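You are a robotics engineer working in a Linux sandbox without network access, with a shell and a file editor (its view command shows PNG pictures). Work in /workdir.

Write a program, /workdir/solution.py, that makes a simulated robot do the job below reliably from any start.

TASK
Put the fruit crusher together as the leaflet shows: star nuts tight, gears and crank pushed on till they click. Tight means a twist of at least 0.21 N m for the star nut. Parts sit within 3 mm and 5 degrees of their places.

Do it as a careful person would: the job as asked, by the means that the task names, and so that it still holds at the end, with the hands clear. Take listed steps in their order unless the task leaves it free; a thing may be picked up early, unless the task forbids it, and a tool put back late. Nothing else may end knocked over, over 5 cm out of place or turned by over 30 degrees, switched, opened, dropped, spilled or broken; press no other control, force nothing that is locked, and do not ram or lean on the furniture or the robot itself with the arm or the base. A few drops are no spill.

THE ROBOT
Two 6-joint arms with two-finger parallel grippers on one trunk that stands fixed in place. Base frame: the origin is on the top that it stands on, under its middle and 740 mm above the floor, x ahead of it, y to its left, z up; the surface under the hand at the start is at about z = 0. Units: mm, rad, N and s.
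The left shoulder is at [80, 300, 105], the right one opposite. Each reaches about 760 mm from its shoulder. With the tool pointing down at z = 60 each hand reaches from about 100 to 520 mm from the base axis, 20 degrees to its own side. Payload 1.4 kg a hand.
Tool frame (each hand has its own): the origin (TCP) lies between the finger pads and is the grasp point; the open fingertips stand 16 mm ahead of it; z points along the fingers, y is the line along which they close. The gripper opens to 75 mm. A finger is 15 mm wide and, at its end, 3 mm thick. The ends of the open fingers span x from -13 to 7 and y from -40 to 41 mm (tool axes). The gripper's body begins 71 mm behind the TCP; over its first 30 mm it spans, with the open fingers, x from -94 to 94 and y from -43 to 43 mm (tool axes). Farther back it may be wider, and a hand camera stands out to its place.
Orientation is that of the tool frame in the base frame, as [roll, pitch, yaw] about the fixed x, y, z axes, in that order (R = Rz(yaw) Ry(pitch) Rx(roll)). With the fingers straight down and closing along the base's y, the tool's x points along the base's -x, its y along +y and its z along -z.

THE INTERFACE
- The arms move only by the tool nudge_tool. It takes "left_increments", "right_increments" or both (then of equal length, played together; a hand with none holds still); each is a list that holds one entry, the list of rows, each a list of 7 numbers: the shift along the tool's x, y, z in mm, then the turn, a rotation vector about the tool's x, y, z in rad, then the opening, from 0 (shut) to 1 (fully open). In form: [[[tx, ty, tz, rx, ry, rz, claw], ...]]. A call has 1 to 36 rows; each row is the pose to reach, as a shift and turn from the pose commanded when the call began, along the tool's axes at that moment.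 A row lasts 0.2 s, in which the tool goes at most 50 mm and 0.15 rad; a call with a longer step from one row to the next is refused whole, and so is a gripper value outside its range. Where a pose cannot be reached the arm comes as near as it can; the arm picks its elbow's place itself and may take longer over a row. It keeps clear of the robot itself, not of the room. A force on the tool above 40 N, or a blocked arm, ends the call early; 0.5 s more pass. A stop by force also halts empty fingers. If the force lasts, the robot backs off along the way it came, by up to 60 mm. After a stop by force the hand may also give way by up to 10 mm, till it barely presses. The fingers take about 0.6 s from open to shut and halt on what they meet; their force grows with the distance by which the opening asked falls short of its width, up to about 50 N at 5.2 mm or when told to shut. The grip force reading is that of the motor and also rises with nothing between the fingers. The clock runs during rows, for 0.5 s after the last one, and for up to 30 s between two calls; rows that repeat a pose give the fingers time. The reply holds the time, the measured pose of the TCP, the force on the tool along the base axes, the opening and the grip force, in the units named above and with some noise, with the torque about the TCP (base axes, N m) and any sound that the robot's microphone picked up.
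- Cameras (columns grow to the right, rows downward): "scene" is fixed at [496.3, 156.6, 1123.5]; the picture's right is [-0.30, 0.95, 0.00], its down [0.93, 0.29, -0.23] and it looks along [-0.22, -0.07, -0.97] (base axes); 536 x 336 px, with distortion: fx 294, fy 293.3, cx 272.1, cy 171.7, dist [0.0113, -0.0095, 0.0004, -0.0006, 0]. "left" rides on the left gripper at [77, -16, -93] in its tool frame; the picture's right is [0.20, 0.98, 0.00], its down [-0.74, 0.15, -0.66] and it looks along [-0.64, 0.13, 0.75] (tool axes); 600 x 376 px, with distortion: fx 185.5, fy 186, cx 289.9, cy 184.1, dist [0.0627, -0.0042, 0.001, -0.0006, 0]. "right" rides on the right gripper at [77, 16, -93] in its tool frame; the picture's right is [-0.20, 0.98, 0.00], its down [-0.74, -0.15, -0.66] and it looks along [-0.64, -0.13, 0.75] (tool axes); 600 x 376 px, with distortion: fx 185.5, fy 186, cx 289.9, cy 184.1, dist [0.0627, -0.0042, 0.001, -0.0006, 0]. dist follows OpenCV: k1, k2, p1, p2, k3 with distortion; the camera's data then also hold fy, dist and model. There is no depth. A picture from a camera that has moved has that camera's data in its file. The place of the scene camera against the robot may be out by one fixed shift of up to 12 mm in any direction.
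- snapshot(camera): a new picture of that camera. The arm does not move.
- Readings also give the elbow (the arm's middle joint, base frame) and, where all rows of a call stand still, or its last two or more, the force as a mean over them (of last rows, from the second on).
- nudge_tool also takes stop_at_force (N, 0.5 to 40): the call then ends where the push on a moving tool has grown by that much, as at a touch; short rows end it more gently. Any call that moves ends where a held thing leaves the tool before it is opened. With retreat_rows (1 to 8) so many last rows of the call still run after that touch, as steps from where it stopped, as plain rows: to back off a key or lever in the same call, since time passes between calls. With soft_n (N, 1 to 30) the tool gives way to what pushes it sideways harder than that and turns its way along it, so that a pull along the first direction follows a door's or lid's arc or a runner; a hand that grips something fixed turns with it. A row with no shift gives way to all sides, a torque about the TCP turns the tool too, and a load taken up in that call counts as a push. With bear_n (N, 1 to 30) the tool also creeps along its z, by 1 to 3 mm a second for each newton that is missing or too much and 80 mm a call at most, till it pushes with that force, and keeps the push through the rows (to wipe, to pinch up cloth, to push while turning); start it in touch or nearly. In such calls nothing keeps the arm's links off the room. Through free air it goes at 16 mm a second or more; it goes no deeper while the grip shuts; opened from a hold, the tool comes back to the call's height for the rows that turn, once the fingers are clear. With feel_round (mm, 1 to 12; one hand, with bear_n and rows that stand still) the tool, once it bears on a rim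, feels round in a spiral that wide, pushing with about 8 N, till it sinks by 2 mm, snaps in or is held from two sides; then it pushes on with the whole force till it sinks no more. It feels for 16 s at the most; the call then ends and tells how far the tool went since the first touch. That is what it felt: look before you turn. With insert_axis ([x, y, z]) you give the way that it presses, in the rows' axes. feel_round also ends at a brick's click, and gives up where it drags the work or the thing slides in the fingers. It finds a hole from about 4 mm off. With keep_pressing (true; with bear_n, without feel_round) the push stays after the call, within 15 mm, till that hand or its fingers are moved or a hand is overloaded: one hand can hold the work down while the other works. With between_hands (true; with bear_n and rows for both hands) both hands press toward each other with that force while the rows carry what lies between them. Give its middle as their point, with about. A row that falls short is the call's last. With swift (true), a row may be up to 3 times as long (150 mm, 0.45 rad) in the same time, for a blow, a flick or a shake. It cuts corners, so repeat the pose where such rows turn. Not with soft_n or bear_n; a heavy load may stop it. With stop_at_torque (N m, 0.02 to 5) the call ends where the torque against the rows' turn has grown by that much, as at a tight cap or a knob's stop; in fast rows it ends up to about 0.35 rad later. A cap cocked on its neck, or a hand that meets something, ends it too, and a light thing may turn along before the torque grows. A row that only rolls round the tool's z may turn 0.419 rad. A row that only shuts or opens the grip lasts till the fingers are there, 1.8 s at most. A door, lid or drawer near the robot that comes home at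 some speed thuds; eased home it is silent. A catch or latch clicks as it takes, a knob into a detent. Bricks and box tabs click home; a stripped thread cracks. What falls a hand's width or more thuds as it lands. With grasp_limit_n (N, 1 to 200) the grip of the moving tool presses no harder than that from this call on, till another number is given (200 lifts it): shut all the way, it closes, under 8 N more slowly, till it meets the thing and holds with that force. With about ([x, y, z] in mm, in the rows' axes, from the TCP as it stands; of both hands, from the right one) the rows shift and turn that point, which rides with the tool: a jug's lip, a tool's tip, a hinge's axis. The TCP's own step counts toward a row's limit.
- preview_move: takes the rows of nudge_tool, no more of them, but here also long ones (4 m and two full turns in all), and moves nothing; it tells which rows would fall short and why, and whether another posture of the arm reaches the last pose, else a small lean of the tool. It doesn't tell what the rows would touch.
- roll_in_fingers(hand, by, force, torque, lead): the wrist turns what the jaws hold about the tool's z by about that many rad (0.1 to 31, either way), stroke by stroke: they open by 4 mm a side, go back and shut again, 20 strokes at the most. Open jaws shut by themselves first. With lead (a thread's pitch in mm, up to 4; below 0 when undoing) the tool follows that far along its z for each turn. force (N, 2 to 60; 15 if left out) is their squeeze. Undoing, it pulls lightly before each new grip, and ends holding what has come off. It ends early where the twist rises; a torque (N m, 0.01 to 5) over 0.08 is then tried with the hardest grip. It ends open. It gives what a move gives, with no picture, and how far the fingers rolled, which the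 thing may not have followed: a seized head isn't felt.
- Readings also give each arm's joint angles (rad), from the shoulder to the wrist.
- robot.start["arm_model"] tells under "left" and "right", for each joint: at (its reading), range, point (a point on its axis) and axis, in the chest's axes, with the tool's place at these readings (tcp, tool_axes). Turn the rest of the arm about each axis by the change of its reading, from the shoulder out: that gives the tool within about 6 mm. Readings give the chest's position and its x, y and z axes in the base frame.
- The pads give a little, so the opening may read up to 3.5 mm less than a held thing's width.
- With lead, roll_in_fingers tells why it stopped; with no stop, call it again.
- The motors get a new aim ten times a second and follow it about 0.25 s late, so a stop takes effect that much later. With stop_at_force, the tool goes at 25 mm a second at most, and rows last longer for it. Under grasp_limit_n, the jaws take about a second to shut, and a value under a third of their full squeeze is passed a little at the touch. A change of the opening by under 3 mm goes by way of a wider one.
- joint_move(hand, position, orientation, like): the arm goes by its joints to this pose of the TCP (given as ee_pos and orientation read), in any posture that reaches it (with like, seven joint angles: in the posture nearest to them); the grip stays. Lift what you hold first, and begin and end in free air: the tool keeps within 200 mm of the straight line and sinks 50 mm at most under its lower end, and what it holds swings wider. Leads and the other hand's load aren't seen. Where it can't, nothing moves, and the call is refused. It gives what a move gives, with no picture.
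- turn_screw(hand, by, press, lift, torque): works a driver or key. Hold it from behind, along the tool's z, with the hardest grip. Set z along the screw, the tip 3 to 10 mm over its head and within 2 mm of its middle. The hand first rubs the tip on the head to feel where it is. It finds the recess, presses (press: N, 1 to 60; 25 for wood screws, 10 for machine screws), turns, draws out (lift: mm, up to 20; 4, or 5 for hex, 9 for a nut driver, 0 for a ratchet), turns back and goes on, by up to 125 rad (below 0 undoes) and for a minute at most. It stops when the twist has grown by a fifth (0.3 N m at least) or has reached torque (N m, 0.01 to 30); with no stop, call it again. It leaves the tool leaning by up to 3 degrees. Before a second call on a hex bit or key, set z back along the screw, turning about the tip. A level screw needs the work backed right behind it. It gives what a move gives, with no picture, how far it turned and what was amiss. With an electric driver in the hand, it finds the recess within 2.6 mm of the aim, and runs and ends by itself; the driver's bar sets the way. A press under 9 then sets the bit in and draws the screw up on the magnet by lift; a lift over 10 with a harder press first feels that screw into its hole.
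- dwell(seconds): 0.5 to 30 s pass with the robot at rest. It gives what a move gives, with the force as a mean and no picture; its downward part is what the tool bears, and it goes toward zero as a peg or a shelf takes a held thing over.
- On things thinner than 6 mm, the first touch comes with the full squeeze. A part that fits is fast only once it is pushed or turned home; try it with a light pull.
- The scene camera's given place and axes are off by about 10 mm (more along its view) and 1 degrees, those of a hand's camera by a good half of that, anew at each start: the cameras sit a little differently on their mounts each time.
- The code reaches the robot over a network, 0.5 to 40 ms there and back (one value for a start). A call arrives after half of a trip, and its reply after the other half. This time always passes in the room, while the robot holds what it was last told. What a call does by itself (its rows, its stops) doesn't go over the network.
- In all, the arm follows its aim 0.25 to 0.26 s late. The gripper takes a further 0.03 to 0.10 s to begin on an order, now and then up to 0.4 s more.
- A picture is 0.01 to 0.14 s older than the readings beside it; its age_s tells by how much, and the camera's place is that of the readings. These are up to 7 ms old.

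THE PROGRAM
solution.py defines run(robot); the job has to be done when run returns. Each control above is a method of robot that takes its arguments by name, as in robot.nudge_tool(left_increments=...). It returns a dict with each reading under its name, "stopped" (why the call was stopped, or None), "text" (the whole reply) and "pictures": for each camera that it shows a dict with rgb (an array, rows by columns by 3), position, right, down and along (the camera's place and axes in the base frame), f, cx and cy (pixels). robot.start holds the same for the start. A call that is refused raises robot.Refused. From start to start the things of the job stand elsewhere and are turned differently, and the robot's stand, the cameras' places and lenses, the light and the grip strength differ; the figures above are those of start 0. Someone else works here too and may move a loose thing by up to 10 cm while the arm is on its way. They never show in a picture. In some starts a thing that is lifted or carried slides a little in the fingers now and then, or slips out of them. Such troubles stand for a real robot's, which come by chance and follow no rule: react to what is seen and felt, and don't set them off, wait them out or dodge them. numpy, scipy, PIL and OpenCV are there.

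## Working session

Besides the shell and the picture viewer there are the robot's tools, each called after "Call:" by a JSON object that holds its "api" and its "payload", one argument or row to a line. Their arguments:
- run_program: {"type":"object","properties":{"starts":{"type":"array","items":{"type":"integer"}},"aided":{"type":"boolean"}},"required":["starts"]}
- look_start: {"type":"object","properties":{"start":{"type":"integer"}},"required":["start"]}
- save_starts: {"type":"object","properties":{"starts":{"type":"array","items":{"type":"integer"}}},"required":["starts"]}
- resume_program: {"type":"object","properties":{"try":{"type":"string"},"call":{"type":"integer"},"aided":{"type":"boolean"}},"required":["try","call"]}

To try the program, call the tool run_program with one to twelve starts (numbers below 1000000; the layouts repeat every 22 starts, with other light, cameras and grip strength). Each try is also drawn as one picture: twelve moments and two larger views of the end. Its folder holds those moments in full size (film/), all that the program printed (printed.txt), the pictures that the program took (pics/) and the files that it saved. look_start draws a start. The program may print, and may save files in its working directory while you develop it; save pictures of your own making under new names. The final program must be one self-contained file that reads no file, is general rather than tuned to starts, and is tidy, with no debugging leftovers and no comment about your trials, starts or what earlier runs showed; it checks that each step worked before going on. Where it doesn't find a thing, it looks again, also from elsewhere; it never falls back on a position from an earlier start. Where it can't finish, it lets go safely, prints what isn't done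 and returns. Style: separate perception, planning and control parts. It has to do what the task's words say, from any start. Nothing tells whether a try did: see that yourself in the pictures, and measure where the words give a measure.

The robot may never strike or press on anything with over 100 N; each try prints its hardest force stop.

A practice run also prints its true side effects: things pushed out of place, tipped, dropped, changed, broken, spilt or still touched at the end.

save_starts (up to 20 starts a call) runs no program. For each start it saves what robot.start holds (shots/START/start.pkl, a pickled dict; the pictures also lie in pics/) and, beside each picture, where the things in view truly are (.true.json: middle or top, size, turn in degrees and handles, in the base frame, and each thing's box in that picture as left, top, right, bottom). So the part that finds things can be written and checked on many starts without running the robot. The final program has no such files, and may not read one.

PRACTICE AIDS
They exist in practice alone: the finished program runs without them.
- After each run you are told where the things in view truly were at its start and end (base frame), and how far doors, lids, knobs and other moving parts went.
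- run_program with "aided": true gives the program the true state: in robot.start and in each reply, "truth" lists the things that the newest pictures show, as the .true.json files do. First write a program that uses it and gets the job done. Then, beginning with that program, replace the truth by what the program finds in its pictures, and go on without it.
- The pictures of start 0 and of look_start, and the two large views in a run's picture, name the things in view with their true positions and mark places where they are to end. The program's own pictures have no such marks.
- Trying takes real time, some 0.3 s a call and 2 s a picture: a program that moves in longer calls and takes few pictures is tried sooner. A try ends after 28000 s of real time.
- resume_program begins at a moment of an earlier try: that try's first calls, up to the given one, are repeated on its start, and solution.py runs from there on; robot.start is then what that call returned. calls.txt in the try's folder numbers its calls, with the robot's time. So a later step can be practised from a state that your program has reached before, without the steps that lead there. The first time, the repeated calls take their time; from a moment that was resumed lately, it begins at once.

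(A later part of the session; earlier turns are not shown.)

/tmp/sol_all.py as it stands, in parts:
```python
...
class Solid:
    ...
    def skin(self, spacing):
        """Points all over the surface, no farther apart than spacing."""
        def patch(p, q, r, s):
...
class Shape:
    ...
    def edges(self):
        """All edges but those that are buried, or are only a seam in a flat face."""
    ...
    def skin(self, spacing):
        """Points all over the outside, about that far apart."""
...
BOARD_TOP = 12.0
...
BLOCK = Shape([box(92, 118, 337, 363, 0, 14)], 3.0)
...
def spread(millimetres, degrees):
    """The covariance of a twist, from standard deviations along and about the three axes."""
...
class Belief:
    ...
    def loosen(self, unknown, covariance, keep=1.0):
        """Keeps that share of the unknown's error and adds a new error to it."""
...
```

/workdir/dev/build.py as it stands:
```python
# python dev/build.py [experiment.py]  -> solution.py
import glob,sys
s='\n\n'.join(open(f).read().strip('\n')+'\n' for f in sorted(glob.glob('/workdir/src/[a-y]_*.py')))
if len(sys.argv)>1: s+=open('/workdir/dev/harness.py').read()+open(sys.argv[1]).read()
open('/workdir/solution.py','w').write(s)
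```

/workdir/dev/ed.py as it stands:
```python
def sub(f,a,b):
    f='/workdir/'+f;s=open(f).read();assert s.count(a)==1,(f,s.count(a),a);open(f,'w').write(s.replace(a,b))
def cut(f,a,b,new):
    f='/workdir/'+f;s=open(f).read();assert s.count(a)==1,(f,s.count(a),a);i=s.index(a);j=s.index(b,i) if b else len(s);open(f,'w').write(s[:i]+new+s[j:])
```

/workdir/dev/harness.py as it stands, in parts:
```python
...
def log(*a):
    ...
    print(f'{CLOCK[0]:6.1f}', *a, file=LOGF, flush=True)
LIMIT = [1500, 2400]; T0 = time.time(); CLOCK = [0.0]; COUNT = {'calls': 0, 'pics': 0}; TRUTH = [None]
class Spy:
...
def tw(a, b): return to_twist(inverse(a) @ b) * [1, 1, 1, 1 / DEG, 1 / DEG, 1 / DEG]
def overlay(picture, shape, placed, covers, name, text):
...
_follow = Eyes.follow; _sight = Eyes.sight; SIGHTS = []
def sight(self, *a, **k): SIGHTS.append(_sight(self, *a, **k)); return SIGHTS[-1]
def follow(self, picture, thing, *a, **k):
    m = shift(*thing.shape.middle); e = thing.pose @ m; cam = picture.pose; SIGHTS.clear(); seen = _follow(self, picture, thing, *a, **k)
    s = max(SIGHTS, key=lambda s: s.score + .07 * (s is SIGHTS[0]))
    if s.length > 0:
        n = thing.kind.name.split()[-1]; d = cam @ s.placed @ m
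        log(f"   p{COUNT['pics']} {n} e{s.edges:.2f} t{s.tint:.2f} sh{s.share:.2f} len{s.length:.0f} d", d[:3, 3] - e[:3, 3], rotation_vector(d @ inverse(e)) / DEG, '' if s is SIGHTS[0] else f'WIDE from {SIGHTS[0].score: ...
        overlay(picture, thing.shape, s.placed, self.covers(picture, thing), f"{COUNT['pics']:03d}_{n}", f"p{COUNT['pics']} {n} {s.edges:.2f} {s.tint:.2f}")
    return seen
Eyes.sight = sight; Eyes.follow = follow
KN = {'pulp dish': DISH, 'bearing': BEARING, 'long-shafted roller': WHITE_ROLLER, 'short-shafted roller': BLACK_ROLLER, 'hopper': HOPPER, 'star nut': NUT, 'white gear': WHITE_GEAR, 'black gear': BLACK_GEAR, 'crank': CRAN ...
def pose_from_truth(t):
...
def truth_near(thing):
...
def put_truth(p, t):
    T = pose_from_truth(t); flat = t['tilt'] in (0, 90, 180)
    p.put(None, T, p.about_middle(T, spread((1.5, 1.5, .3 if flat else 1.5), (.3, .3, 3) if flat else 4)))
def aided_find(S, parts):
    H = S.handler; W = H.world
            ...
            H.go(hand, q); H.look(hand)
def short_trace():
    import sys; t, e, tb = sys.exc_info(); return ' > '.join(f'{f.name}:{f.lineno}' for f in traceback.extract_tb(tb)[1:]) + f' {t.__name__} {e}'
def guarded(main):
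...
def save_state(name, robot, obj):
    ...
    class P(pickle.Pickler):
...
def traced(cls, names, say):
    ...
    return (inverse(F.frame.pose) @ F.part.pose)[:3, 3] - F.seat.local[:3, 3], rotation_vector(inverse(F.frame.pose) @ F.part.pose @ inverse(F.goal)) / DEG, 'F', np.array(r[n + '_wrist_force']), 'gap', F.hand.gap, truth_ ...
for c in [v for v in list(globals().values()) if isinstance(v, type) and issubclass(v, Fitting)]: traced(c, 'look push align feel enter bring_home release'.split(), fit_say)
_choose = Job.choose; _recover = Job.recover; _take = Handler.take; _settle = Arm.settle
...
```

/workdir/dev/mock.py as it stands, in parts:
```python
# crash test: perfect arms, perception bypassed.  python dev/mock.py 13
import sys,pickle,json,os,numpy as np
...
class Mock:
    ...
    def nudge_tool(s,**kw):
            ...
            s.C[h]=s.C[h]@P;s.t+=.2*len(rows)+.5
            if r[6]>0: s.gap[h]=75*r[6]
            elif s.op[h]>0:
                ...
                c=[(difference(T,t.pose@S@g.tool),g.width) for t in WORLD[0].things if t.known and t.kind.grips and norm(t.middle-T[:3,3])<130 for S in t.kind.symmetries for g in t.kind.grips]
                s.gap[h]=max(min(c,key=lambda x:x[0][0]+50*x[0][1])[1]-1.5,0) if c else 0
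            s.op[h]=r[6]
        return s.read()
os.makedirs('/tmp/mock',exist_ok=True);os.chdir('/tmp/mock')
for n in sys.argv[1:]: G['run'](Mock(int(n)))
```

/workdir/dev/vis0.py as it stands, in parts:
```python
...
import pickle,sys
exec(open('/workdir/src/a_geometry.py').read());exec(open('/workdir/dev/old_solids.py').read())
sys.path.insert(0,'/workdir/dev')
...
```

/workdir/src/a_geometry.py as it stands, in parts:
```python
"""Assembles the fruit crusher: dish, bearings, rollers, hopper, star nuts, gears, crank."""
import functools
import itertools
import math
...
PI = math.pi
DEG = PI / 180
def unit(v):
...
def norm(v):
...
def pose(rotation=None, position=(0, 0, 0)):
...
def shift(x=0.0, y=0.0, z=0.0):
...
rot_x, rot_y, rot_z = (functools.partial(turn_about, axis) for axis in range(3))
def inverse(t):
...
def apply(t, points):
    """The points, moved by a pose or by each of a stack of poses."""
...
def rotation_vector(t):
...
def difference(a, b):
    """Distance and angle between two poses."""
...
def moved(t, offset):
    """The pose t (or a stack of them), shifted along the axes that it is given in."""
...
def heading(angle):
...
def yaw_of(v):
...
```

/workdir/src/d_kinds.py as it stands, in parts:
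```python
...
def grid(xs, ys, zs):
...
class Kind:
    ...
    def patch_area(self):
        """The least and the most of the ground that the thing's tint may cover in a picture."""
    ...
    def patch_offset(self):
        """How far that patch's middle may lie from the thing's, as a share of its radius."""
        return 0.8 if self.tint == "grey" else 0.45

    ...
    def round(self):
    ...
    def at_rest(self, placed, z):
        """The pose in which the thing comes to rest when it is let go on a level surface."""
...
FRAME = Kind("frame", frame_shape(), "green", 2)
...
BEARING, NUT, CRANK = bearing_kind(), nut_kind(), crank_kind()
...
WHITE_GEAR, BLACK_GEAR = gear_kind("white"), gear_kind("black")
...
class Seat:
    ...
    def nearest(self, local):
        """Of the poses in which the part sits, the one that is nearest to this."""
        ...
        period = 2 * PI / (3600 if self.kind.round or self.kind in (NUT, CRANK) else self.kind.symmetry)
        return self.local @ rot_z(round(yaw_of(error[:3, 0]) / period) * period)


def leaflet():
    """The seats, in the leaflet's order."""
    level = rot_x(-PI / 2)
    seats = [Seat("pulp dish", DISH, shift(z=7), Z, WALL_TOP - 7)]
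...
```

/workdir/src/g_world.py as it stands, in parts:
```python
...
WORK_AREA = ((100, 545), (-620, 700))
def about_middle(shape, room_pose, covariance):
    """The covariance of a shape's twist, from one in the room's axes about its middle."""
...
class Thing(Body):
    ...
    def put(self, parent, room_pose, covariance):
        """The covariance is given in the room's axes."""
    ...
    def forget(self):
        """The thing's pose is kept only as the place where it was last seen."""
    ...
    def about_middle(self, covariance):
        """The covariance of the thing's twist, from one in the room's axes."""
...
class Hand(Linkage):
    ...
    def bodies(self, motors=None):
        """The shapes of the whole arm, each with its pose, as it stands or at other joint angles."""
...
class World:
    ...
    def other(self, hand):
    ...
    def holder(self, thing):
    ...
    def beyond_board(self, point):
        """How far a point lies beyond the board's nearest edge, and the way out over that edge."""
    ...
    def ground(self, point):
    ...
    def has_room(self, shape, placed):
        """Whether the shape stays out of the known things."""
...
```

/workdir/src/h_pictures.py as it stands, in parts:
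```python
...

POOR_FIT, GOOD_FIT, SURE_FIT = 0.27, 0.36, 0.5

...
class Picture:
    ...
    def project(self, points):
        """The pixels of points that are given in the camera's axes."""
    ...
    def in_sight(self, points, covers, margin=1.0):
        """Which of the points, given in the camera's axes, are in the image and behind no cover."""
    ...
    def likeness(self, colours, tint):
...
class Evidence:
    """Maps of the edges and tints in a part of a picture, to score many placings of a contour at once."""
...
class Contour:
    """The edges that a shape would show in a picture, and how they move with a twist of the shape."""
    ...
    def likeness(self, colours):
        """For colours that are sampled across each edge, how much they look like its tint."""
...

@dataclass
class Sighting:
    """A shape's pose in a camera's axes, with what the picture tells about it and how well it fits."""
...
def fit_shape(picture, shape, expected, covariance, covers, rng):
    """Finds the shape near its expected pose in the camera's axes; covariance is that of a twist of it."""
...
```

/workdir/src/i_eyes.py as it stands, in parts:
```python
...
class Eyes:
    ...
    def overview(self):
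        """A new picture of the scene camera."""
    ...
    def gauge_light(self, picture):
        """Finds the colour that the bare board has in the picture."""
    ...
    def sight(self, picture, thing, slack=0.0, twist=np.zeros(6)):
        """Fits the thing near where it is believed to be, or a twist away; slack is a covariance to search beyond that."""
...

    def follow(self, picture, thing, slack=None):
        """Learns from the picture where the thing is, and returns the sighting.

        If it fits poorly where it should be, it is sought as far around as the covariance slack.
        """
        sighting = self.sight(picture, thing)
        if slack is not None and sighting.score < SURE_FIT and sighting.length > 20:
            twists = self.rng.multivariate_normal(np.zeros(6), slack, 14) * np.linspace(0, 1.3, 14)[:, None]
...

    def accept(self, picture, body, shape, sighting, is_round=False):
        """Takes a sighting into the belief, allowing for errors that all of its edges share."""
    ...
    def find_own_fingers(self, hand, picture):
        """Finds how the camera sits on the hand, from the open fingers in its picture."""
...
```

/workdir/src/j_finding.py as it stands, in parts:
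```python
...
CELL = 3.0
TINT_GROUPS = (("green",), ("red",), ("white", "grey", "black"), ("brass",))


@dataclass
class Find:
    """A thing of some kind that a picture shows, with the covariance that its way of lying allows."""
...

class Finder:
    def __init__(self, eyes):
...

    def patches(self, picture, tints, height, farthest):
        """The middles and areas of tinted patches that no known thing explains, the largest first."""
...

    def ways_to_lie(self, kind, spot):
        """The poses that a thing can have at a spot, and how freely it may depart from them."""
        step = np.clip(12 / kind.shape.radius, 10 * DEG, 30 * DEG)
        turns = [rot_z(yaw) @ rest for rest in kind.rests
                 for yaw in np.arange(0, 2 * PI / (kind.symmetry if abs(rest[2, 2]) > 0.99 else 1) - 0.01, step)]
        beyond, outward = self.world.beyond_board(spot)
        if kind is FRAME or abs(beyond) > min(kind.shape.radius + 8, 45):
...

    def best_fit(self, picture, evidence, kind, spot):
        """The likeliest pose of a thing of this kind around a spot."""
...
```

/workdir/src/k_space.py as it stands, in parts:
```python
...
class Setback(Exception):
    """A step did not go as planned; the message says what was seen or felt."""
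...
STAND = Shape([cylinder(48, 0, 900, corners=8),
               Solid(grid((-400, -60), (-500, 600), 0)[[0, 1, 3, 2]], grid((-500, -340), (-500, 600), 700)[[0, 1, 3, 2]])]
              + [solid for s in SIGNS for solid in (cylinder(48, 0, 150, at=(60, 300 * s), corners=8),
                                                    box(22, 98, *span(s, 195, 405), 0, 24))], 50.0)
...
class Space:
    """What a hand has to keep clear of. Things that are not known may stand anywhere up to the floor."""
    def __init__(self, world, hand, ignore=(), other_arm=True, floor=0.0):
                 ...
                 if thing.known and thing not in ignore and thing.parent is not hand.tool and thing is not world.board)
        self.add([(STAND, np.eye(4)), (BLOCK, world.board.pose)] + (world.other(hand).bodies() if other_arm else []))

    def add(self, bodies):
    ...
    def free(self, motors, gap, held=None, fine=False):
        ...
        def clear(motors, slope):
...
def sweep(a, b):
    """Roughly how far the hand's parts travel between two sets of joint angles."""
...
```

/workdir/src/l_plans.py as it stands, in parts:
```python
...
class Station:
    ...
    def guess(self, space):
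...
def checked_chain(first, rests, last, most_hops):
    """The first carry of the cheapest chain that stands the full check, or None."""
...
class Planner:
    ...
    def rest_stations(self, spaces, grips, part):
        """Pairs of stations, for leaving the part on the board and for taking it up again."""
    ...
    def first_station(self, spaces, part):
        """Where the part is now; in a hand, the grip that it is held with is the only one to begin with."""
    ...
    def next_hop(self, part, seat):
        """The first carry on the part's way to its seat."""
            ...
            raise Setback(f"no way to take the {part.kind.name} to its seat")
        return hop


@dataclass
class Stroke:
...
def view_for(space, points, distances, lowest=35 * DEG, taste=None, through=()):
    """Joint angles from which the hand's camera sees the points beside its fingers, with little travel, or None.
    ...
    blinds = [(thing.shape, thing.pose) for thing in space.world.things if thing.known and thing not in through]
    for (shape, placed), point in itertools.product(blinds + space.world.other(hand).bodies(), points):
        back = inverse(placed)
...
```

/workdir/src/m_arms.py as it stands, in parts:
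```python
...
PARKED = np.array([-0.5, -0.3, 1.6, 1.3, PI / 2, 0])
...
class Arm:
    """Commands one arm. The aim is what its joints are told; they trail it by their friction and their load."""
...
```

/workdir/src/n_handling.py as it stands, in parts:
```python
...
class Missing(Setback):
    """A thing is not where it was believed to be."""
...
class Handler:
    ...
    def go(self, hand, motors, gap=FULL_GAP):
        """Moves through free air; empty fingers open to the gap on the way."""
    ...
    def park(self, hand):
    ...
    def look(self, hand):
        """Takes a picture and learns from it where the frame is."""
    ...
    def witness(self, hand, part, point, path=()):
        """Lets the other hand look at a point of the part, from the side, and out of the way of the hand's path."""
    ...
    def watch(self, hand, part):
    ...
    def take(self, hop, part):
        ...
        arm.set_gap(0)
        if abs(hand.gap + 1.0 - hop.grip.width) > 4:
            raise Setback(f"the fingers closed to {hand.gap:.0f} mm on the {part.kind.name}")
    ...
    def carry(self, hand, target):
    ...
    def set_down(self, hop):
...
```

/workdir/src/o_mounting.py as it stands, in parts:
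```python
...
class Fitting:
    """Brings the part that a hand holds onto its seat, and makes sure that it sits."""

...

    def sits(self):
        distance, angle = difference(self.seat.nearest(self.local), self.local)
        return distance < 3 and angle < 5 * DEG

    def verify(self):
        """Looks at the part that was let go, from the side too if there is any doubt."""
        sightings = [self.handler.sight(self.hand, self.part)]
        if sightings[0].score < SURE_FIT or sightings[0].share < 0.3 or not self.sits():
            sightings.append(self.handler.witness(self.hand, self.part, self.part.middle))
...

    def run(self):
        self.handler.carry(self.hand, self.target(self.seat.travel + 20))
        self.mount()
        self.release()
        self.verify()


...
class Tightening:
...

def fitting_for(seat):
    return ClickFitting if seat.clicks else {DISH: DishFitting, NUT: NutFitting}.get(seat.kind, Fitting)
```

```bash
cd /workdir/dev; cat > /tmp/e3.py <<'E'
import sys; sys.path.insert(0,'/workdir/dev')
from ed import *
sub('src/n_handling.py','if abs(hand.gap + 1.0 - hop.grip.width) > 4:','if abs(hand.gap + 0.4 * min(hop.grip.width / 10, 2.5) - hop.grip.width) > min(4, 0.7 * hop.grip.width):')
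sub('src/n_handling.py','if abs(hand.gap + 0.4 * min(hop.grip.width / 10, 2.5) - hop.grip.width) > min(4, 0.7 * hop.grip.width):','if not max(hop.grip.width - 5, 1) < hand.gap < hop.grip.width + 3:')
cut('src/j_finding.py','    def patches(self','    def ways_to_lie','''    def in_good_view(self, picture, points, margin):
        """Which points the picture shows near enough, steeply enough, and that far from anything in front of them."""
        rays = picture.pose[:3, 3] - points
        good = unit(rays)[:, 2] > 0.6
        if picture.camera is not self.eyes.scene_camera:
            good &= np.linalg.norm(rays, axis=1) < 340
        good[good] = picture.in_sight(apply(inverse(picture.pose), points[good]),
                                      self.eyes.covers(picture, self.world.board), margin)
        return good

    def patches(self, picture, tints, height):
        """The middles and areas of tinted patches that no known thing explains, the largest first."""
        xs, ys = np.arange(*WORK_AREA[0], CELL), np.arange(*WORK_AREA[1], CELL)
        points = grid(xs, ys, height)
        seen = apply(inverse(picture.pose), points)
        colours = picture.colours(picture.project(seen).reshape(len(xs), len(ys), 2))
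        tinted = np.max([picture.likeness(colours, tint) for tint in tints], axis=0).ravel() > 0.5
        tinted &= unit(picture.pose[:3, 3] - points)[:, 2] > 0.4
        tinted[tinted] = picture.in_sight(seen[tinted], self.eyes.covers(picture, self.world.board), margin=4.0)
        mask = cv2.morphologyEx(tinted.reshape(len(xs), len(ys)).astype(np.uint8), cv2.MORPH_CLOSE, np.ones((3, 3)))
        _, _, stats, middles = cv2.connectedComponentsWithStats(mask)
        patches = [(np.array([xs[0] + CELL * row, ys[0] + CELL * column, height]), CELL ** 2 * cells)
                   for (column, row), cells in zip(middles[1:], stats[1:, cv2.CC_STAT_AREA])]
        return sorted(patches, key=lambda patch: -patch[1])

''')
sub('src/j_finding.py','''        turns = [rot_z(yaw) @ rest for rest in kind.rests
                 for yaw in np.arange(0, 2 * PI / (kind.symmetry if abs(rest[2, 2]) > 0.99 else 1) - 0.01, step)]
''','''        halves = [PI / (kind.symmetry if abs(rest[2, 2]) > 0.99 else 1) for rest in kind.rests]
        turns = [rot_z(yaw) @ rest for rest, half in zip(kind.rests, halves) for yaw in np.arange(-half, half - 0.01, step)]
''')
cut('src/j_finding.py','    def best_fit(self',None,'''    def is_plausible(self, picture, kind, sighting):
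        """Whether enough of the thing shows, it has room there, and it is as dark as it should be in spite of glare."""
        shape = kind.shape
        if sighting.share < 0.55 or not self.world.has_room(shape, picture.pose @ sighting.placed):
            return False
        if not kind.small or kind.tint not in ("white", "black"):
            return True
        pixels = picture.project(apply(sighting.placed, shape.middle + 0.75 * (shape.skin(3) - shape.middle)))
        darkest = np.percentile(picture.colours(pixels[None])[0, :, 1], 15)
        return ((darkest + 4) / (picture.board_colour[1] + 4) < 0.45) == (kind.tint == "black")

    def best_fit(self, picture, evidence, kind, spot, reach):
        """The likeliest pose of a thing of this kind within reach of a spot, or None."""
        back, covers, shape = inverse(picture.pose), self.eyes.covers(picture, self.world.board), kind.shape
        pixel = norm(apply(back, spot)) / picture.focal[0]
        blur = round(float(np.clip(shape.radius / 35 / pixel, 1.2, 3.5)), 1)
        steps = np.linspace(-reach, reach, 2 * int(reach / (1.5 * blur * pixel) + 1) + 1)
        offsets, guesses = grid(steps, steps, 0), []
        poses, covariance = self.ways_to_lie(kind, spot)
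        for placed in poses:
            contour = Contour(picture, shape, back @ placed, picture.covers, most=90)
            if len(contour.pixels) > 12 and contour.share > 0.3:
                points = apply(back @ placed, contour.edges.points) + (offsets @ back[:3, :3].T)[:, None]
                scores = evidence.scores(contour, picture.project(points), blur)
                guesses.append((scores.max(), moved(placed, offsets[scores.argmax()])))
        finds = []
        for _, placed in sorted(guesses, key=lambda guess: -guess[0])[:5]:
            search = about_middle(shape, placed, covariance + spread(1.5 + shape.radius / 30, 0.5))
            sighting = fit_shape(picture, shape, back @ placed, search, covers, self.eyes.rng)
            if self.is_plausible(picture, kind, sighting):
                finds.append(Find(kind, sighting, covariance))
        return likeliest(finds)

    def place(self, picture, thing, find):
        """Takes a find into the belief."""
        placed = picture.pose @ find.sighting.placed
        level = thing.kind.at_rest(placed, self.world.ground(apply(placed, thing.shape.middle)))
        if find.covariance[2, 2] < 1:
            eye, middle = picture.pose[:3, 3], apply(placed, thing.shape.middle)
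            sinking = apply(level, thing.shape.middle)[2] - middle[2]
            placed = moved(level, (middle - eye) * [1, 1, 0] * sinking / (middle - eye)[2])
        thing.put(None, placed, find.covariance + spread((20, 20, 0), (0, 0, 10)))
        self.eyes.accept(picture, thing, thing.shape, find.sighting, thing.kind.round)

    def adopt(self, picture, find):
        """Takes a good find for one of the things of its kind that are not known; tells whether there was one."""
        thing = next((thing for thing in self.world.things if find and thing.kind is find.kind and not thing.known), None)
        if thing and find.sighting.score > LIKELY_FIT:
            self.place(picture, thing, find)
        return bool(thing and thing.known)

    def scan(self, picture, groups=TINT_GROUPS):
        """Finds in the picture what it can of the things that are not known; returns the spots that stay unexplained."""
        evidence, riddles = Evidence(picture, np.zeros(2), picture.size), []
        for tints in groups:
            things = [thing for thing in self.world.things if thing.kind.tint in tints]
            if all(thing.known for thing in things):
                continue
            for spot, area in self.patches(picture, tints, 70.0 if self.world.frame in things else 22.0)[:14]:
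                kinds = [kind for kind in dict.fromkeys(thing.kind for thing in things if not thing.known)
                         if kind.patch_area[0] < area < kind.patch_area[1]]
                if kinds and self.in_good_view(picture, spot[None], 0.0)[0]:
                    finds = (self.best_fit(picture, evidence, kind, spot, kind.patch_offset) for kind in kinds)
                    if not self.adopt(picture, likeliest(finds)):
                        riddles.append(spot)
        return riddles

    def review(self, picture, thing):
        """Sets what is believed of a thing against all else that it might be in a new picture."""
        kept = self.eyes.sight(picture, thing, thing.about_middle(spread((2, 2, 0.3), (1, 1, 3))))
        spot, thing.known = thing.middle, False
        alike = [kind for kind in SMALL_KINDS if (kind is BEARING) == (thing.kind is BEARING)]
        evidence = Evidence(picture, np.zeros(2), picture.size)
        rival = likeliest(self.best_fit(picture, evidence, kind, spot, 8 + kind.shape.radius / 8)
                          for kind in (alike if thing.kind.small else [thing.kind]))
        least = max(rival.sighting.score - 0.04 if rival else 0, LIKELY_FIT - 0.05)
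        if kept.score > least and self.is_plausible(picture, thing.kind, kept):
            thing.known = thing.inspected = True
            self.world.belief.loosen(thing, thing.about_middle(spread((1, 1, 0.1), (0.3, 0.3, 2))))
            self.eyes.accept(picture, thing, thing.shape, kept, thing.kind.round)
        else:
            thing.forget()
            self.adopt(picture, rival)
''')
sub('src/j_finding.py','''class Finder:''','''def likeliest(finds):
    return max(filter(None, finds), key=lambda find: find.sighting.score, default=None)


class Finder:''')
sub('src/j_finding.py','''("brass",))
''','''("brass",))
SMALL_KINDS = BEARING, NUT, WHITE_GEAR, BLACK_GEAR
''')
sub('src/h_pictures.py','POOR_FIT, GOOD_FIT, SURE_FIT = 0.27, 0.36, 0.5','POOR_FIT, GOOD_FIT, LIKELY_FIT, SURE_FIT = 0.27, 0.36, 0.46, 0.5')
sub('src/d_kinds.py','''        """How far that patch's middle may lie from the thing's, as a share of its radius."""
        return 0.8 if self.tint == "grey" else 0.45''','''        """How far that patch's middle may lie from the thing's."""
        return max((0.8 if self.tint == "grey" else 0.45) * self.shape.radius, 9)''')
E
python /tmp/e3.py
cat > /workdir/src/p_scout.py <<'E'
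# ======================================================================
# Control IV: searching the work area
# ======================================================================

class Scout:
    """Moves the cameras about till things are found, and looks at each find again from another side."""

    MOST_VIEWS = 30

    def __init__(self, handler):
        self.handler, self.world, self.eyes, self.finder = handler, handler.world, handler.eyes, Finder(handler.eyes)
        self.cells = grid(np.arange(*WORK_AREA[0], 20) + 10, np.arange(*WORK_AREA[1], 20) + 10, 25)
        self.nearness = np.exp(-0.5 * (np.linalg.norm(self.cells[:, None] - self.cells, axis=2) / 90) ** 2).astype(np.float32)
        self.unsearched, self.last_view = np.ones(len(self.cells)), {}

    def view(self, point, distances, taste, through=(), hands=None):
        """A picture of the point from the nearer hand, or else from the other one; None if neither can see it."""
        for hand in hands or sorted(self.world.hands, key=lambda hand: -hand.side * point[1] - sweep(hand.motors, PARKED) / 8):
            space = Space(self.world, hand, other_arm=False, floor=self.world.unseen_height)
            motors = view_for(space, point, distances, 42 * DEG, taste, through)
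            if motors is not None:
                self.handler.park(self.world.other(hand))
                self.handler.go(hand, motors)
                return self.handler.look(hand)
        return None

    def scan(self, picture):
        """Looks for unknown things in a picture, and notes what ground it has covered."""
        before = [thing for thing in self.world.things if thing.known]
        riddles = self.finder.scan(picture)
        self.last_view.update({thing: picture.pose[:3, 3] for thing in self.world.things if thing not in before})
        shares = np.where(self.finder.in_good_view(picture, self.cells, 15.0), 0.03, 1.0)
        for spot in riddles:
            shares[np.linalg.norm(self.cells - spot, axis=1) < 30] = 0.6
        self.unsearched *= shares

    def search(self, lost):
        """Takes one more picture where the things that are not known most likely lie."""
        chances = np.array([0.1 + (self.world.beyond_board(cell)[0] < 45) for cell in self.cells])
        for place in lost:
            chances += 40 * np.exp(-0.5 * (np.linalg.norm((self.cells - place)[:, :2], axis=1) / 70) ** 2)
        chances *= self.unsearched
        spot = self.cells[np.argmax(self.nearness @ chances * chances ** 0.2)]
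        side = heading(self.eyes.rng.uniform(0, 2 * PI))
        picture = self.view(spot, (200, 280), lambda views: -3 * views[:, 2] - views @ side)
        self.unsearched[np.linalg.norm(self.cells - spot, axis=1) < 30] *= 0.1
        if picture:
            self.scan(picture)

    def inspect(self, thing):
        """Makes sure from close by, and from a new side, what a thing is and how it lies."""
        last, radius = unit(self.last_view.get(thing, Z) - thing.middle), thing.shape.radius
        picture = self.view(thing.middle, (100 + radius, 230 + radius), through=[thing],
                            taste=lambda views: 3 * np.maximum(views @ last, 0.6) + 8 * (views[:, 2] - 0.8) ** 2)
        if picture:
            self.finder.review(picture, thing)
            self.last_view[thing] = picture.pose[:3, 3]
        else:
            thing.inspected = True

    def find(self, things, lost=()):
        """Goes on till the things are found and inspected; lost are the places where some were last seen."""
        for _ in range(self.MOST_VIEWS + 2 * len(things)):
            doubtful = [thing for thing in things if thing.known and not thing.inspected]
            if not all(thing.known for thing in things):
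                self.search(lost)
            elif doubtful:
                hand = max(self.world.hands, key=lambda hand: sweep(hand.motors, PARKED))
                self.inspect(min(doubtful, key=lambda thing: norm(thing.middle - hand.tool.pose[:3, 3])))
            else:
                return

    def find_again(self, things):
        self.unsearched[:] = 1
        self.find(things, [thing.middle for thing in things if not thing.known])

    def find_frame(self):
        """The scene camera shows where the frame stands; failing that, the hands search for it."""
        frame = self.world.frame
        for hand in self.world.hands:
            self.handler.park(hand)
        for attempt in range(self.MOST_VIEWS):
            if attempt % 5:
                self.search([])
            else:
                self.finder.scan(self.eyes.overview(), [("green",)])
            if frame.known:
                frame.inspected = True
                return
        raise Setback("the frame is nowhere to be seen")

    def find_board(self):
        """The frame stands on the board."""
        board, picture = self.world.board, self.eyes.overview()
        board.put(None, shift(np.mean(WORK_AREA[0]), self.world.frame.middle[1], BOARD_TOP), spread((8, 8, 0.05), (0.02, 0.02, 1)))
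        self.eyes.gauge_light(picture)
        self.eyes.follow(picture, board, board.about_middle(spread((25, 25, 0.01), (0.01, 0.01, 2))), 1.0)
        board.inspected = True

    def survey(self):
        """Finds the frame, learns from it how the arms and their cameras truly stand, and finds the parts."""
        frame, board = self.world.frame, self.world.board
        self.find_frame()
        self.find_board()
        for hand in self.world.hands:
            self.eyes.find_own_fingers(hand, self.eyes.picture(hand))
            for side in ((-0.3, hand.side, 1.2), (-1, 0.2 * hand.side, 1.5), (0.2, 0.5 * hand.side, 1.5)):
                picture = self.view(frame.middle, (200, 260), lambda views: 3 * np.arccos(views @ unit(side)), [frame], [hand])
                if picture:
                    self.eyes.follow(picture, board)
                    self.scan(picture)
        self.find(self.world.things)
E
cat > /workdir/src/q_job.py <<'E'
# ======================================================================
# The job
# ======================================================================

class Job:
    MOST_SETBACKS = 8

    def __init__(self, robot):
        self.robot, self.handler, self.seats = robot, Handler(robot), leaflet()
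        self.world = self.handler.world
        self.parts = [self.world.add(seat.kind) for seat in self.seats]
        self.planner, self.scout = Planner(self.world), Scout(self.handler)

    def choose(self, seat):
        """The part for the seat, and its next carry."""
        used = [other.part for other in self.seats]
        spare = [part for part in self.parts if part.kind is seat.kind and part not in used]
        spare = [part for part in spare if self.world.holder(part)] or spare
        self.scout.find_again(spare)
        options, trouble = [], Setback(f"the {seat.name} is nowhere to be seen")
        for part in (part for part in spare if part.known):
            try:
                options.append((self.planner.next_hop(part, seat), part))
            except Setback as setback:
                trouble = setback
        if not options:
            raise trouble
        return min(options, key=lambda option: option[0].cost)

    def advance(self, seat):
        """Does the next thing that the seat needs."""
        if not self.world.frame.known:
            self.scout.find_frame()
        if seat.part and seat.kind is NUT:
            return Tightening(self.handler, seat).run()
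        if seat.part:
            return verify(self.handler, seat)
        hop, part = self.choose(seat)
        if not hop.hand.held:
            return self.handler.take(hop, part)
        if hop.final:
            return fitting_for(seat)(self.handler, hop, seat).run()
        return self.handler.set_down(hop)

    def recover(self, setback):
        """Brings the belief in line with what went wrong, and gets the hands free."""
        print(setback)
        gone = [hand.held for hand in self.world.hands if hand.has_lost_part]
        for thing in gone + [setback.thing] * isinstance(setback, Missing):
            thing.forget()
            for hand in self.world.hands:
                hand.held = None if hand.held is thing else hand.held
            for seat in self.seats:
                seat.part = None if seat.part is thing else seat.part
        for hand in self.world.hands:
            if sweep(hand.motors, PARKED) > 60:
                self.handler.back_off(hand)

    def persist(self, step, is_done):
        """Repeats a step till its end is reached or too much has gone wrong; tells which."""
        setbacks = 0
        for _ in range(4 * self.MOST_SETBACKS):
            try:
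                if not is_done() and setbacks < self.MOST_SETBACKS:
                    step()
            except (Setback, self.robot.Refused) as setback:
                setbacks += 1
                with contextlib.suppress(Setback, self.robot.Refused):
                    self.recover(setback)
        return is_done()

    def withdraw(self):
        """Lays down what a hand still holds, and takes the hands away."""
        for hand in sorted(self.world.hands, key=lambda hand: not hand.held):
            if hand.held:
                self.handler.set_down(self.planner.way_to_put_down(hand.held))
            self.handler.park(hand)

    def run(self):
        hands = self.world.hands
        if self.persist(self.scout.survey, lambda: self.scout.has_surveyed):
            for seat in self.seats:
                if not self.persist(functools.partial(self.advance, seat), lambda: seat.done):
                    break
        self.persist(self.withdraw, lambda: all(not hand.held and sweep(hand.motors, PARKED) <= 60 for hand in hands))
        undone = [seat.name for seat in self.seats if not seat.done]
        print("Not done: " + ", ".join(undone) if undone else "The fruit crusher is put together.")


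def run(robot):
    Job(robot).run()
E
cat > /tmp/e4.py <<'E'
import sys; sys.path.insert(0,'/workdir/dev')
from ed import *
sub('src/a_geometry.py','import functools\n','import contextlib\nimport functools\n')
sub('src/p_scout.py','self.unsearched, self.last_view = np.ones(len(self.cells)), {}','self.unsearched, self.last_view, self.has_surveyed = np.ones(len(self.cells)), {}, False')
sub('src/p_scout.py','''        self.find(self.world.things)
''','''        self.find(self.world.things)
        self.has_surveyed = True
''')
sub('src/i_eyes.py','def follow(self, picture, thing, slack=None):','def follow(self, picture, thing, slack=None, enough=SURE_FIT):')
sub('src/i_eyes.py','If it fits poorly where','If it fits less than enough where')
sub('src/i_eyes.py','sighting.score < SURE_FIT and sighting.length > 20','sighting.score < enough and sighting.length > 20')
# verification becomes a step of its own
cut('src/o_mounting.py','    def sits(self):\n        distance','    def run(self):','')
sub('src/o_mounting.py','''        self.release()
        self.verify()
''','''        self.release()
''')
sub('src/o_mounting.py','''
    def sits(self):
        """It has stood a pull, which tells more than a picture."""
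        return True
''','')
sub('src/o_mounting.py','''
    def verify(self):
        self.handler.watch(self.hand, self.part)
''','')
sub('src/o_mounting.py','"""Brings the part that a hand holds onto its seat, and makes sure that it sits."""','"""Brings the part that a hand holds onto its seat."""')
sub('src/o_mounting.py','''def fitting_for(seat):''','''def verify(handler, seat):
    """Looks at a part that was let go on its seat, from the side too if there is any doubt.

    That a gear or the crank has stood a pull tells more about its place than a picture does.
    """
    part = seat.part
    hand = min(handler.world.hands, key=lambda hand: norm(hand.tool.pose[:3, 3] - part.middle))
    sightings = [handler.sight(hand, part)]
    if sightings[0].score < SURE_FIT or sightings[0].share < 0.3 or not seat.holds(part.local):
        sightings.append(handler.witness(hand, part, part.middle))
    if all(sighting.absent for sighting in sightings):
        raise Missing(part, "is not on its seat")
    if not seat.holds(part.local) and not seat.clicks:
        seat.part = None
        raise Setback(f"the {seat.name} does not sit right")
    seat.done = True


def fitting_for(seat):''')
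sub('src/d_kinds.py','''        return self.local @ rot_z(round(yaw_of(error[:3, 0]) / period) * period)
''','''        return self.local @ rot_z(round(yaw_of(error[:3, 0]) / period) * period)

    def holds(self, local):
        distance, angle = difference(self.nearest(local), local)
        return distance < 3 and angle < 5 * DEG
''')
sub('src/l_plans.py','''@dataclass
class Stroke:''','''    def way_to_put_down(self, part):
        """A carry that leaves a held part on the board."""
        spaces = [Space(self.world, hand, ignore=[part], other_arm=False) for hand in self.world.hands]
        first = self.first_station(spaces, part)
        for leave, _ in self.rest_stations(spaces, first.grips, part):
            hop = checked_chain(first, [], leave, 1)
            if hop:
                return hop
        raise Setback(f"no place to put the {part.kind.name} down")


@dataclass
class Stroke:''')
sub('src/l_plans.py','''        return hop


    def way_to''','''        return hop

    def way_to''')
sub('src/l_plans.py','''    for (shape, placed), point in itertools.product(blinds + space.world.other(hand).bodies(), points):''','''    for (shape, placed), point in itertools.product(blinds + space.other_arm, points):''')
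sub('src/k_space.py','''        self.add([(STAND, np.eye(4)), (BLOCK, world.board.pose)] + (world.other(hand).bodies() if other_arm else []))''','''        self.other_arm = world.other(hand).bodies() if other_arm else []
        self.add([(STAND, np.eye(4)), (BLOCK, world.board.pose)] + self.other_arm)''')
# harness
cut('dev/harness.py','def follow(self, picture','Eyes.sight = sight','''def follow(self, picture, thing, *a, **k):
    m = shift(*thing.shape.middle); e = thing.pose @ m; cam = picture.pose; SIGHTS.clear(); s = _follow(self, picture, thing, *a, **k)
    if s.length > 0:
        n = thing.kind.name.split()[-1]; d = cam @ s.placed @ m; who = [h.name[0] for h in self.world.hands if h.camera is picture.camera]
        log(f"   p{COUNT['pics']}{''.join(who)} {n} e{s.edges:.2f} t{s.tint:.2f} sh{s.share:.2f} len{s.length:.0f} d", d[:3, 3] - e[:3, 3], rotation_vector(d @ inverse(e)) / DEG, '' if s is SIGHTS[0] else f'WIDE from {SIGHTS[0].score:.2f}', '' if s.seen else 'UNSEEN')
        if thing.kind is not FRAME or s.score < .5 or COUNT['pics'] < 12: overlay(picture, thing.shape, s.placed, self.covers(picture, thing), f"{COUNT['pics']:03d}_{n}", f"p{COUNT['pics']} {n} {s.edges:.2f} {s.tint:.2f}")
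    return s
''')
sub('dev/harness.py',"p.put(None, T, p.about_middle(T, spread((1.5, 1.5, .3 if flat else 1.5), (.3, .3, 3) if flat else 4)))","p.put(None, T, spread((1.5, 1.5, .3 if flat else 1.5), (.3, .3, 3) if flat else 4)); p.inspected = True")
cut('dev/harness.py','def aided_find','def short_trace','''def truth_start(J, truth):
    W = J.world; tr = {t['name']: t for t in truth}; F = tr['crusher frame']['centre']
    W.board.put(None, shift(*tr['crusher board']['centre'][:2], 12), spread((2, 2, .01), (.01, .01, .2))); W.frame.put(None, shift(F[0], F[1], 12), spread((.3, .3, .05), (.03, .03, .1)))
    for t in truth:
        if t['name'] in KN: put_truth([p for p in J.parts if p.kind is KN[t['name']] and not p.known][0], t)
    for p in J.parts:
        if not p.known: p.put(None, shift(500, -600 + 60 * J.parts.index(p), 0), spread(1, 1)); p.inspected = True
    J.scout.has_surveyed = True
''')
cut('dev/harness.py','for c in [v for v in list(globals()',None,'''for c in [v for v in list(globals().values()) if isinstance(v, type) and issubclass(v, Fitting)]: traced(c, 'align poise push bring_home'.split(), fit_say)
traced(Tightening, 'strokes wrench'.split(), lambda T: (f'out {T.out:.1f} twist {T.twist:.2f} gap {T.hand.gap} rise {T.rise:.1f} angle {T.stroke.angle / DEG:.0f} F', T.arm.force, (inverse(T.tool()) @ T.hand.tool.pose)[:3, 3]))
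_choose = Job.choose; _recover = Job.recover; _take = Handler.take; _settle = Arm.settle; _advance = Job.advance; _adopt = Finder.adopt; _review = Finder.review; _survey = Scout.survey; _scan = Scout.scan
def choose(J, seat):
    hop, part = _choose(J, seat); T = hop.target @ hop.grip.tool
    log('==', seat.name, hop.hand.name, 'held' if hop.hand.held else 'lies', part.middle, 'grip', hop.grip.tool[:3, 2], hop.grip.tool[:3, 3], 'final' if hop.final else 'rest', T[:3, 3], T[:3, 2], round(hop.cost, 1), f'cpu{time.process_time():.0f}'); return hop, part
def recover(J, e): log('!! SETBACK', e, short_trace()); _recover(J, e)
def take(H, hop, part): _take(H, hop, part); log(' took gap', hop.hand.gap, 'inhand', tw(inverse(hop.grip.tool), part.local), truth_near(part))
def settle(A, *a, **k):
    n = COUNT['calls']; m = _settle(A, *a, **k); log(f'   settle {m:.1f} in', COUNT['calls'] - n); return m
def advance(J, seat):
    had = seat.part; _advance(J, seat); i = J.seats.index(seat)
    if seat.done: log('DONE', i, seat.name, tw(seat.nearest(seat.part.local), seat.part.local), truth_near(seat.part), frame_truth()); save_state(i, J.robot, J)
    elif seat.part and not had and seat.kind is NUT: save_state(f'{i}n', J.robot, J)
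def frame_truth(): return [(t['centre'][:2], t['yaw']) for t in TRUTH[0] or [] if t['name'] == 'crusher frame']
def adopt(F, picture, find):
    r = _adopt(F, picture, find)
    if find:
        s = find.sighting; P = picture.pose @ s.placed; n = find.kind.name.replace(' ', '_'); m = apply(P, find.kind.shape.middle)
        log(f"   p{COUNT['pics']}", 'FOUND' if r else 'nofind', n, f'e{s.edges:.2f} t{s.tint:.2f} sh{s.share:.2f}', m, 'up', P[2, :3])
        overlay(picture, find.kind.shape, s.placed, picture.covers, f"{COUNT['pics']:03d}_f_{n}_{m[1]:.0f}", f"p{COUNT['pics']} {'FOUND' if r else 'no'} {n} {s.edges:.2f} {s.tint:.2f}")
    return r
def review(F, picture, thing):
    SIGHTS.clear(); m = thing.middle; _review(F, picture, thing); s = SIGHTS[0]; n = thing.kind.name.replace(' ', '_')
    log(f"   p{COUNT['pics']} review", n, m, f'e{s.edges:.2f} t{s.tint:.2f} sh{s.share:.2f} dist {norm(picture.pose[:3, 3] - m):.0f}', 'KEPT' if thing.inspected else 'DROPPED', thing.middle - m, f'cpu{time.process_time():.0f}')
    overlay(picture, thing.shape, s.placed, picture.covers, f"{COUNT['pics']:03d}_r_{n}", f"p{COUNT['pics']} {'kept' if thing.inspected else 'DROP'} {n} {s.edges:.2f} {s.tint:.2f}")
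def scan(S, picture): _scan(S, picture); log(f"   p{COUNT['pics']} scanned from", picture.pose[:3, 3], 'unknown', sum(not t.known for t in S.world.things), f'cpu{time.process_time():.0f}')
def survey(S):
    _survey(S); W = S.world; tr = S.handler.robot.start.get('truth') or []; F = [t['centre'] for t in tr if t['name'] == 'crusher frame']; d = (np.array(F[0]) - W.frame.middle) * [1, 1, 0] if F else np.zeros(3)
    for th in W.things:
        c = [t for t in tr if KN.get(t['name']) is th.kind or t['name'] == 'crusher ' + th.kind.name]; o = ''
        if c:
            t = min(c, key=lambda t: norm(t['centre'] - th.middle)); o = th.middle + d - t['centre']
            if t['name'] in KN: T = pose_from_truth(t); o = o, round(min(difference(pose(T[:3, :3]), pose((th.pose @ s)[:3, :3]))[1] for s in th.kind.symmetries) / DEG), t['tilt']
        log('SURVEY', th.kind.name, th.known, th.inspected, th.middle, th.pose[2, :3], o)
    save_state('s', S.handler.robot, JOB[0])
Job.choose = choose; Job.recover = recover; Handler.take = take; Arm.settle = settle; Job.advance = advance; Finder.adopt = adopt; Finder.review = review; Scout.survey = survey; Scout.scan = scan
JOB = [None]
''')
sub('dev/harness.py','LIMIT = [1500, 2400]','LIMIT = [2600, 4500]')
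E
python /tmp/e4.py; cat > xfull.py <<'E'
def main(robot):
    JOB[0] = Job(robot); JOB[0].run()
run = guarded(main)
E
cat > xsurvey.py <<'E'
def main(robot):
    J = JOB[0] = Job(robot); J.persist(J.scout.survey, lambda: J.scout.has_surveyed)
run = guarded(main)
E
cat > xmock.py <<'E'
def main(robot):
    J = JOB[0] = Job(robot); truth_start(J, robot.start['truth']); J.run()
run = guarded(main)
E
export OMP_NUM_THREADS=1 OPENBLAS_NUM_THREADS=1; python build.py xmock.py && time python mock.py 13; tail -5 /tmp/mock/log.txt
```

```text
main:2891 > run:2730 > persist:2712 > advance:2863 > advance:2687 > take:2859 > take:2213 > reach:2197 > watch:2182 > sight:2158 > look:2143 > follow:2778 > follow:1347 > sight:2776 > sight:1338 TypeError Thing.about_middle() takes 2 positional arguments but 3 were given
clock 9 cpu 0 {'calls': 5, 'pics': 1}
  File "/workdir/solution.py", line 1338, in sight
    covariance = 1.5 * covariance + slack + thing.about_middle(thing.pose, spread(0.3, 0.2))
                                            ~~~~~~~~~~~~~~~~~~^^^^^^^^^^^^^^^^^^^^^^^^^^^^^^
TypeError: Thing.about_middle() takes 2 positional arguments but 3 were given

real	0m1.042s
user	0m0.700s
sys	0m0.209s
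```

```bash
cd /workdir/dev; python - <<'E'
from ed import *
sub('src/i_eyes.py','thing.about_middle(thing.pose, spread(0.3, 0.2))','thing.about_middle(spread(0.3, 0.2))')
sub('dev/mock.py',"os.makedirs('/tmp/mock'","""for c in (ClickFitting,NutFitting):
    def mk(f):
        def g(s):
            f(s)
            if isinstance(s,ClickFitting): s.push(0,0,3)
            return True
        return g
    c.bring_home=mk(c.bring_home)
Tightening.twist=property(lambda s: .6 if s.out==0 else .1)
os.makedirs('/tmp/mock'""")
sub('dev/mock.py',"if r[6]>0: s.gap[h]=75*r[6]","if r[6]>0: s.gap[h]=75*r[6]+(2.2 if kw.get('swift') else 0)")
E
export OMP_NUM_THREADS=1 OPENBLAS_NUM_THREADS=1; python build.py xmock.py && time python mock.py 13; grep -E "DONE|SETBACK" /tmp/mock/log.txt | cut -c1-200
```

```text
the fingers closed to 1 mm on the pulp dish
main:2891 > run:2730 > persist:2716 > recover:2858 > recover:2696 AttributeError 'Setback' object has no attribute 'thing'
clock 13 cpu 0 {'calls': 9, 'pics': 2}
  12.9 !! SETBACK the fingers closed to 1 mm on the pulp dish advance:2863 > advance:2687 > take:2859 > take:2216 Setback the fingers closed to 1 mm on the pulp dish
    def recover(J, e): log('!! SETBACK', e, short_trace()); _recover(J, e)
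real	0m0.918s
user	0m0.749s
sys	0m0.168s
```

```bash
cd /workdir/dev; python - <<'E'
from ed import *
sub('src/q_job.py','''        for thing in gone + [setback.thing] * isinstance(setback, Missing):''','''        for thing in gone + ([setback.thing] if isinstance(setback, Missing) else []):''')
sub('dev/mock.py',"[1]-1.5,0) if c","[1]-.8,0) if c")
E
export OMP_NUM_THREADS=1 OPENBLAS_NUM_THREADS=1; python build.py xmock.py && time python mock.py 13; grep -E "DONE|SETBACK" /tmp/mock/log.txt | cut -c1-200
```

```text
The fruit crusher is put together.
clock 843 cpu 26 {'calls': 416, 'pics': 105}
  31.8 DONE 0 pulp dish [-0.  0. -0.  0.  0.  0.] (array([ -40., -150.,   18.]), 90.0, 0) [([290.0, 110.0], 90.0)]
  73.9 DONE 1 bearing [-0. -0. -0.  0.  0.  0.] (array([147., -73.,  17.]), -105.0, 0) [([290.0, 110.0], 90.0)]
 115.4 DONE 2 bearing [0. 0. 0. 0. 0. 0.] (array([147., -73.,  17.]), -105.0, 0) [([290.0, 110.0], 90.0)]
 176.0 DONE 3 bearing [ 0.  0. -0.  0.  0.  0.] (array([147., -73.,  17.]), -105.0, 0) [([290.0, 110.0], 90.0)]
 230.6 DONE 4 bearing [ 0.  0. -0.  0.  0.  0.] (array([147., -73.,  17.]), -105.0, 0) [([290.0, 110.0], 90.0)]
 264.5 DONE 5 white roller [ 0. -0. -0.  0. -0.  0.] (array([-76., 199.,  20.]), 0.0, 90) [([290.0, 110.0], 90.0)]
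 295.4 DONE 6 black roller [ 0.  0. -0.  0.  0. -0.] (array([  9., 190.,  20.]), 0.0, 90) [([290.0, 110.0], 90.0)]
 330.4 DONE 7 hopper [ 0. -0. -0.  0.  0.  0.] (array([ -10., -300.,   34.]), 90.0, 0) [([290.0, 110.0], 90.0)]
 501.5 DONE 8 star nut [-0.  0. -0.  0.  0.  0.] (array([190., 103.,  12.]), -137.0, 0) [([290.0, 110.0], 90.0)]
 682.1 DONE 9 star nut [-0.  0. -0.  0.  0. -0.] (array([190., 103.,  12.]), -137.0, 0) [([290.0, 110.0], 90.0)]
 730.2 DONE 10 white gear [ 0.  0.  0.  0. -0. -0.] (array([199.,  -2.,  10.]), -39.0, 0) [([290.0, 110.0], 90.0)]
 781.5 DONE 11 black gear [-0.  0. -0.  0.  0.  0.] (array([113., 160.,  10.]), -129.0, 0) [([290.0, 110.0], 90.0)]
 832.1 DONE 12 crank [ 0. -0.  0. -0. -0. -0.] (array([ 28., 396.,  26.]), -41.0, 14) [([290.0, 110.0], 90.0)]
real	0m26.951s
user	0m26.651s
sys	0m0.280s
```

```bash
cd /workdir/dev; export OMP_NUM_THREADS=1 OPENBLAS_NUM_THREADS=1; python build.py xsurvey.py && time timeout 300 python mock.py 13; grep -vE "frame e" /tmp/mock/log.txt | cut -c1-200 | head -40
```

```text
clock 296 cpu 21 {'calls': 144, 'pics': 64}
   7.8    p2 board e0.80 t0.80 sh0.80 len200 d [ 0. -0. -0.] [0. 0. 0.]  
  11.9    p4l board e0.80 t0.80 sh0.80 len200 d [0. 0. 0.] [-0. -0. -0.]  
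  11.9    p4 FOUND crank e0.80 t0.80 sh0.80 [410.4 287.7  22.1] up [ 0. -1. -0.]
  11.9    p4 scanned from [284.5 270.5 217.7] unknown 12 cpu2
  14.2    p5l board e0.80 t0.80 sh0.80 len200 d [-0.  0.  0.] [ 0.  0. -0.]  
  14.2    p5 FOUND pulp_dish e0.80 t0.80 sh0.80 [331.2 -36.7  30. ] up [-0.  0.  1.]
  14.2    p5 scanned from [206.5 163.1 233.8] unknown 11 cpu3
  18.1    p6l board e0.80 t0.80 sh0.80 len200 d [-0.  0.  0.] [-0.  0.  0.]  
  18.1    p6 scanned from [346.2 194.  270.1] unknown 11 cpu3
  28.4    p8r board e0.80 t0.80 sh0.80 len200 d [0. 0. 0.] [-0. -0. -0.]  
  28.4    p8 FOUND white_gear e0.80 t0.80 sh0.80 [313.3 -45.1  22. ] up [-0.  0.  1.]
  28.4    p8 scanned from [276.3   6.6 234.7] unknown 10 cpu4
  31.7    p9r board e0.80 t0.80 sh0.80 len200 d [0. 0. 0.] [-0. -0.  0.]  
  31.7    p9 FOUND bearing e0.80 t0.80 sh0.80 [266.1 252.   20.6] up [-1.  0. -0.]
  31.7    p9 scanned from [192.7 111.1 232.8] unknown 9 cpu4
  34.4    p10r board e0.80 t0.80 sh0.80 len200 d [-0. -0. -0.] [-0.  0. -0.]  
  34.4    p10 FOUND bearing e0.80 t0.80 sh0.80 [341.6 243.1  20.6] up [-1.  0. -0.]
  34.4    p10 scanned from [306.7  53.5 282.5] unknown 8 cpu5
  41.6    p11 FOUND white_roller e0.80 t0.80 sh0.80 [395.6 388.9  31.9] up [0. 1. 0.]
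  41.6    p11 FOUND star_nut e0.80 t0.80 sh0.80 [294.  513.5  26.2] up [-0.  1. -0.]
  41.6    p11 scanned from [236.1 464.3 205.1] unknown 6 cpu6
  48.4    p12 FOUND black_roller e0.80 t0.80 sh0.80 [ 419.  -204.4   22.7] up [-0.   1.  -0.1]
  48.4    p12 scanned from [ 366.7 -200.3  230.2] unknown 5 cpu7
  55.6    p13 FOUND star_nut e0.80 t0.80 sh0.80 [263.6 211.3  25.2] up [0.  0.9 0.4]
  55.6    p13 FOUND bearing e0.80 t0.80 sh0.80 [302.9 369.4  20.6] up [-1. -0.  0.]
  55.6    p13 scanned from [249.3 181.5 213.7] unknown 3 cpu8
  59.7    p14 scanned from [256.3  80.  239.3] unknown 3 cpu8
  62.8    p15 FOUND hopper e0.80 t0.80 sh0.80 [556.1 149.8  44.4] up [-0.1 -0.   1. ]
  62.8    p15 FOUND bearing e0.80 t0.80 sh0.80 [266.4 384.3  20.6] up [-1.  0.  0.]
  62.8    p15 scanned from [264.7 151.2 214.6] unknown 1 cpu9
  68.5    p16 scanned from [265.7 192.5 224.7] unknown 1 cpu9
  77.1    p17 FOUND black_gear e0.80 t0.80 sh0.80 [393.3  -5.6  22. ] up [ 0.  0. -1.]
  77.1    p17 scanned from [342.8  88.2 205.9] unknown 0 cpu9
  79.2    p18 nofind star_nut e0.80 t0.80 sh0.80 [393.3 -15.9  25.2] up [0.  0.9 0.4]
  79.2    p18 review black_gear [393.3  -5.6  22. ] e0.80 t0.80 sh0.80 dist 157 DROPPED [0. 0. 0.] cpu9
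  86.1    p19 scanned from [279.4  93.5 226.9] unknown 1 cpu9
  91.6    p20 FOUND black_gear e0.80 t0.80 sh0.80 [224.5 500.7  22. ] up [-0.  0. -1.]
  91.6    p20 scanned from [255.7 501.9 221.7] unknown 0 cpu10
  99.0    p21 nofind white_gear e0.80 t0.80 sh0.80 [283. 516.  22.] up [-0.  0. -1.]
  99.0    p21 review star_nut [294.  513.5  26.2] e0.80 t0.80 sh0.80 dist 137 DROPPED [0. 0. 0.] cpu10
real	0m21.781s
user	0m21.531s
sys	0m0.240s
```

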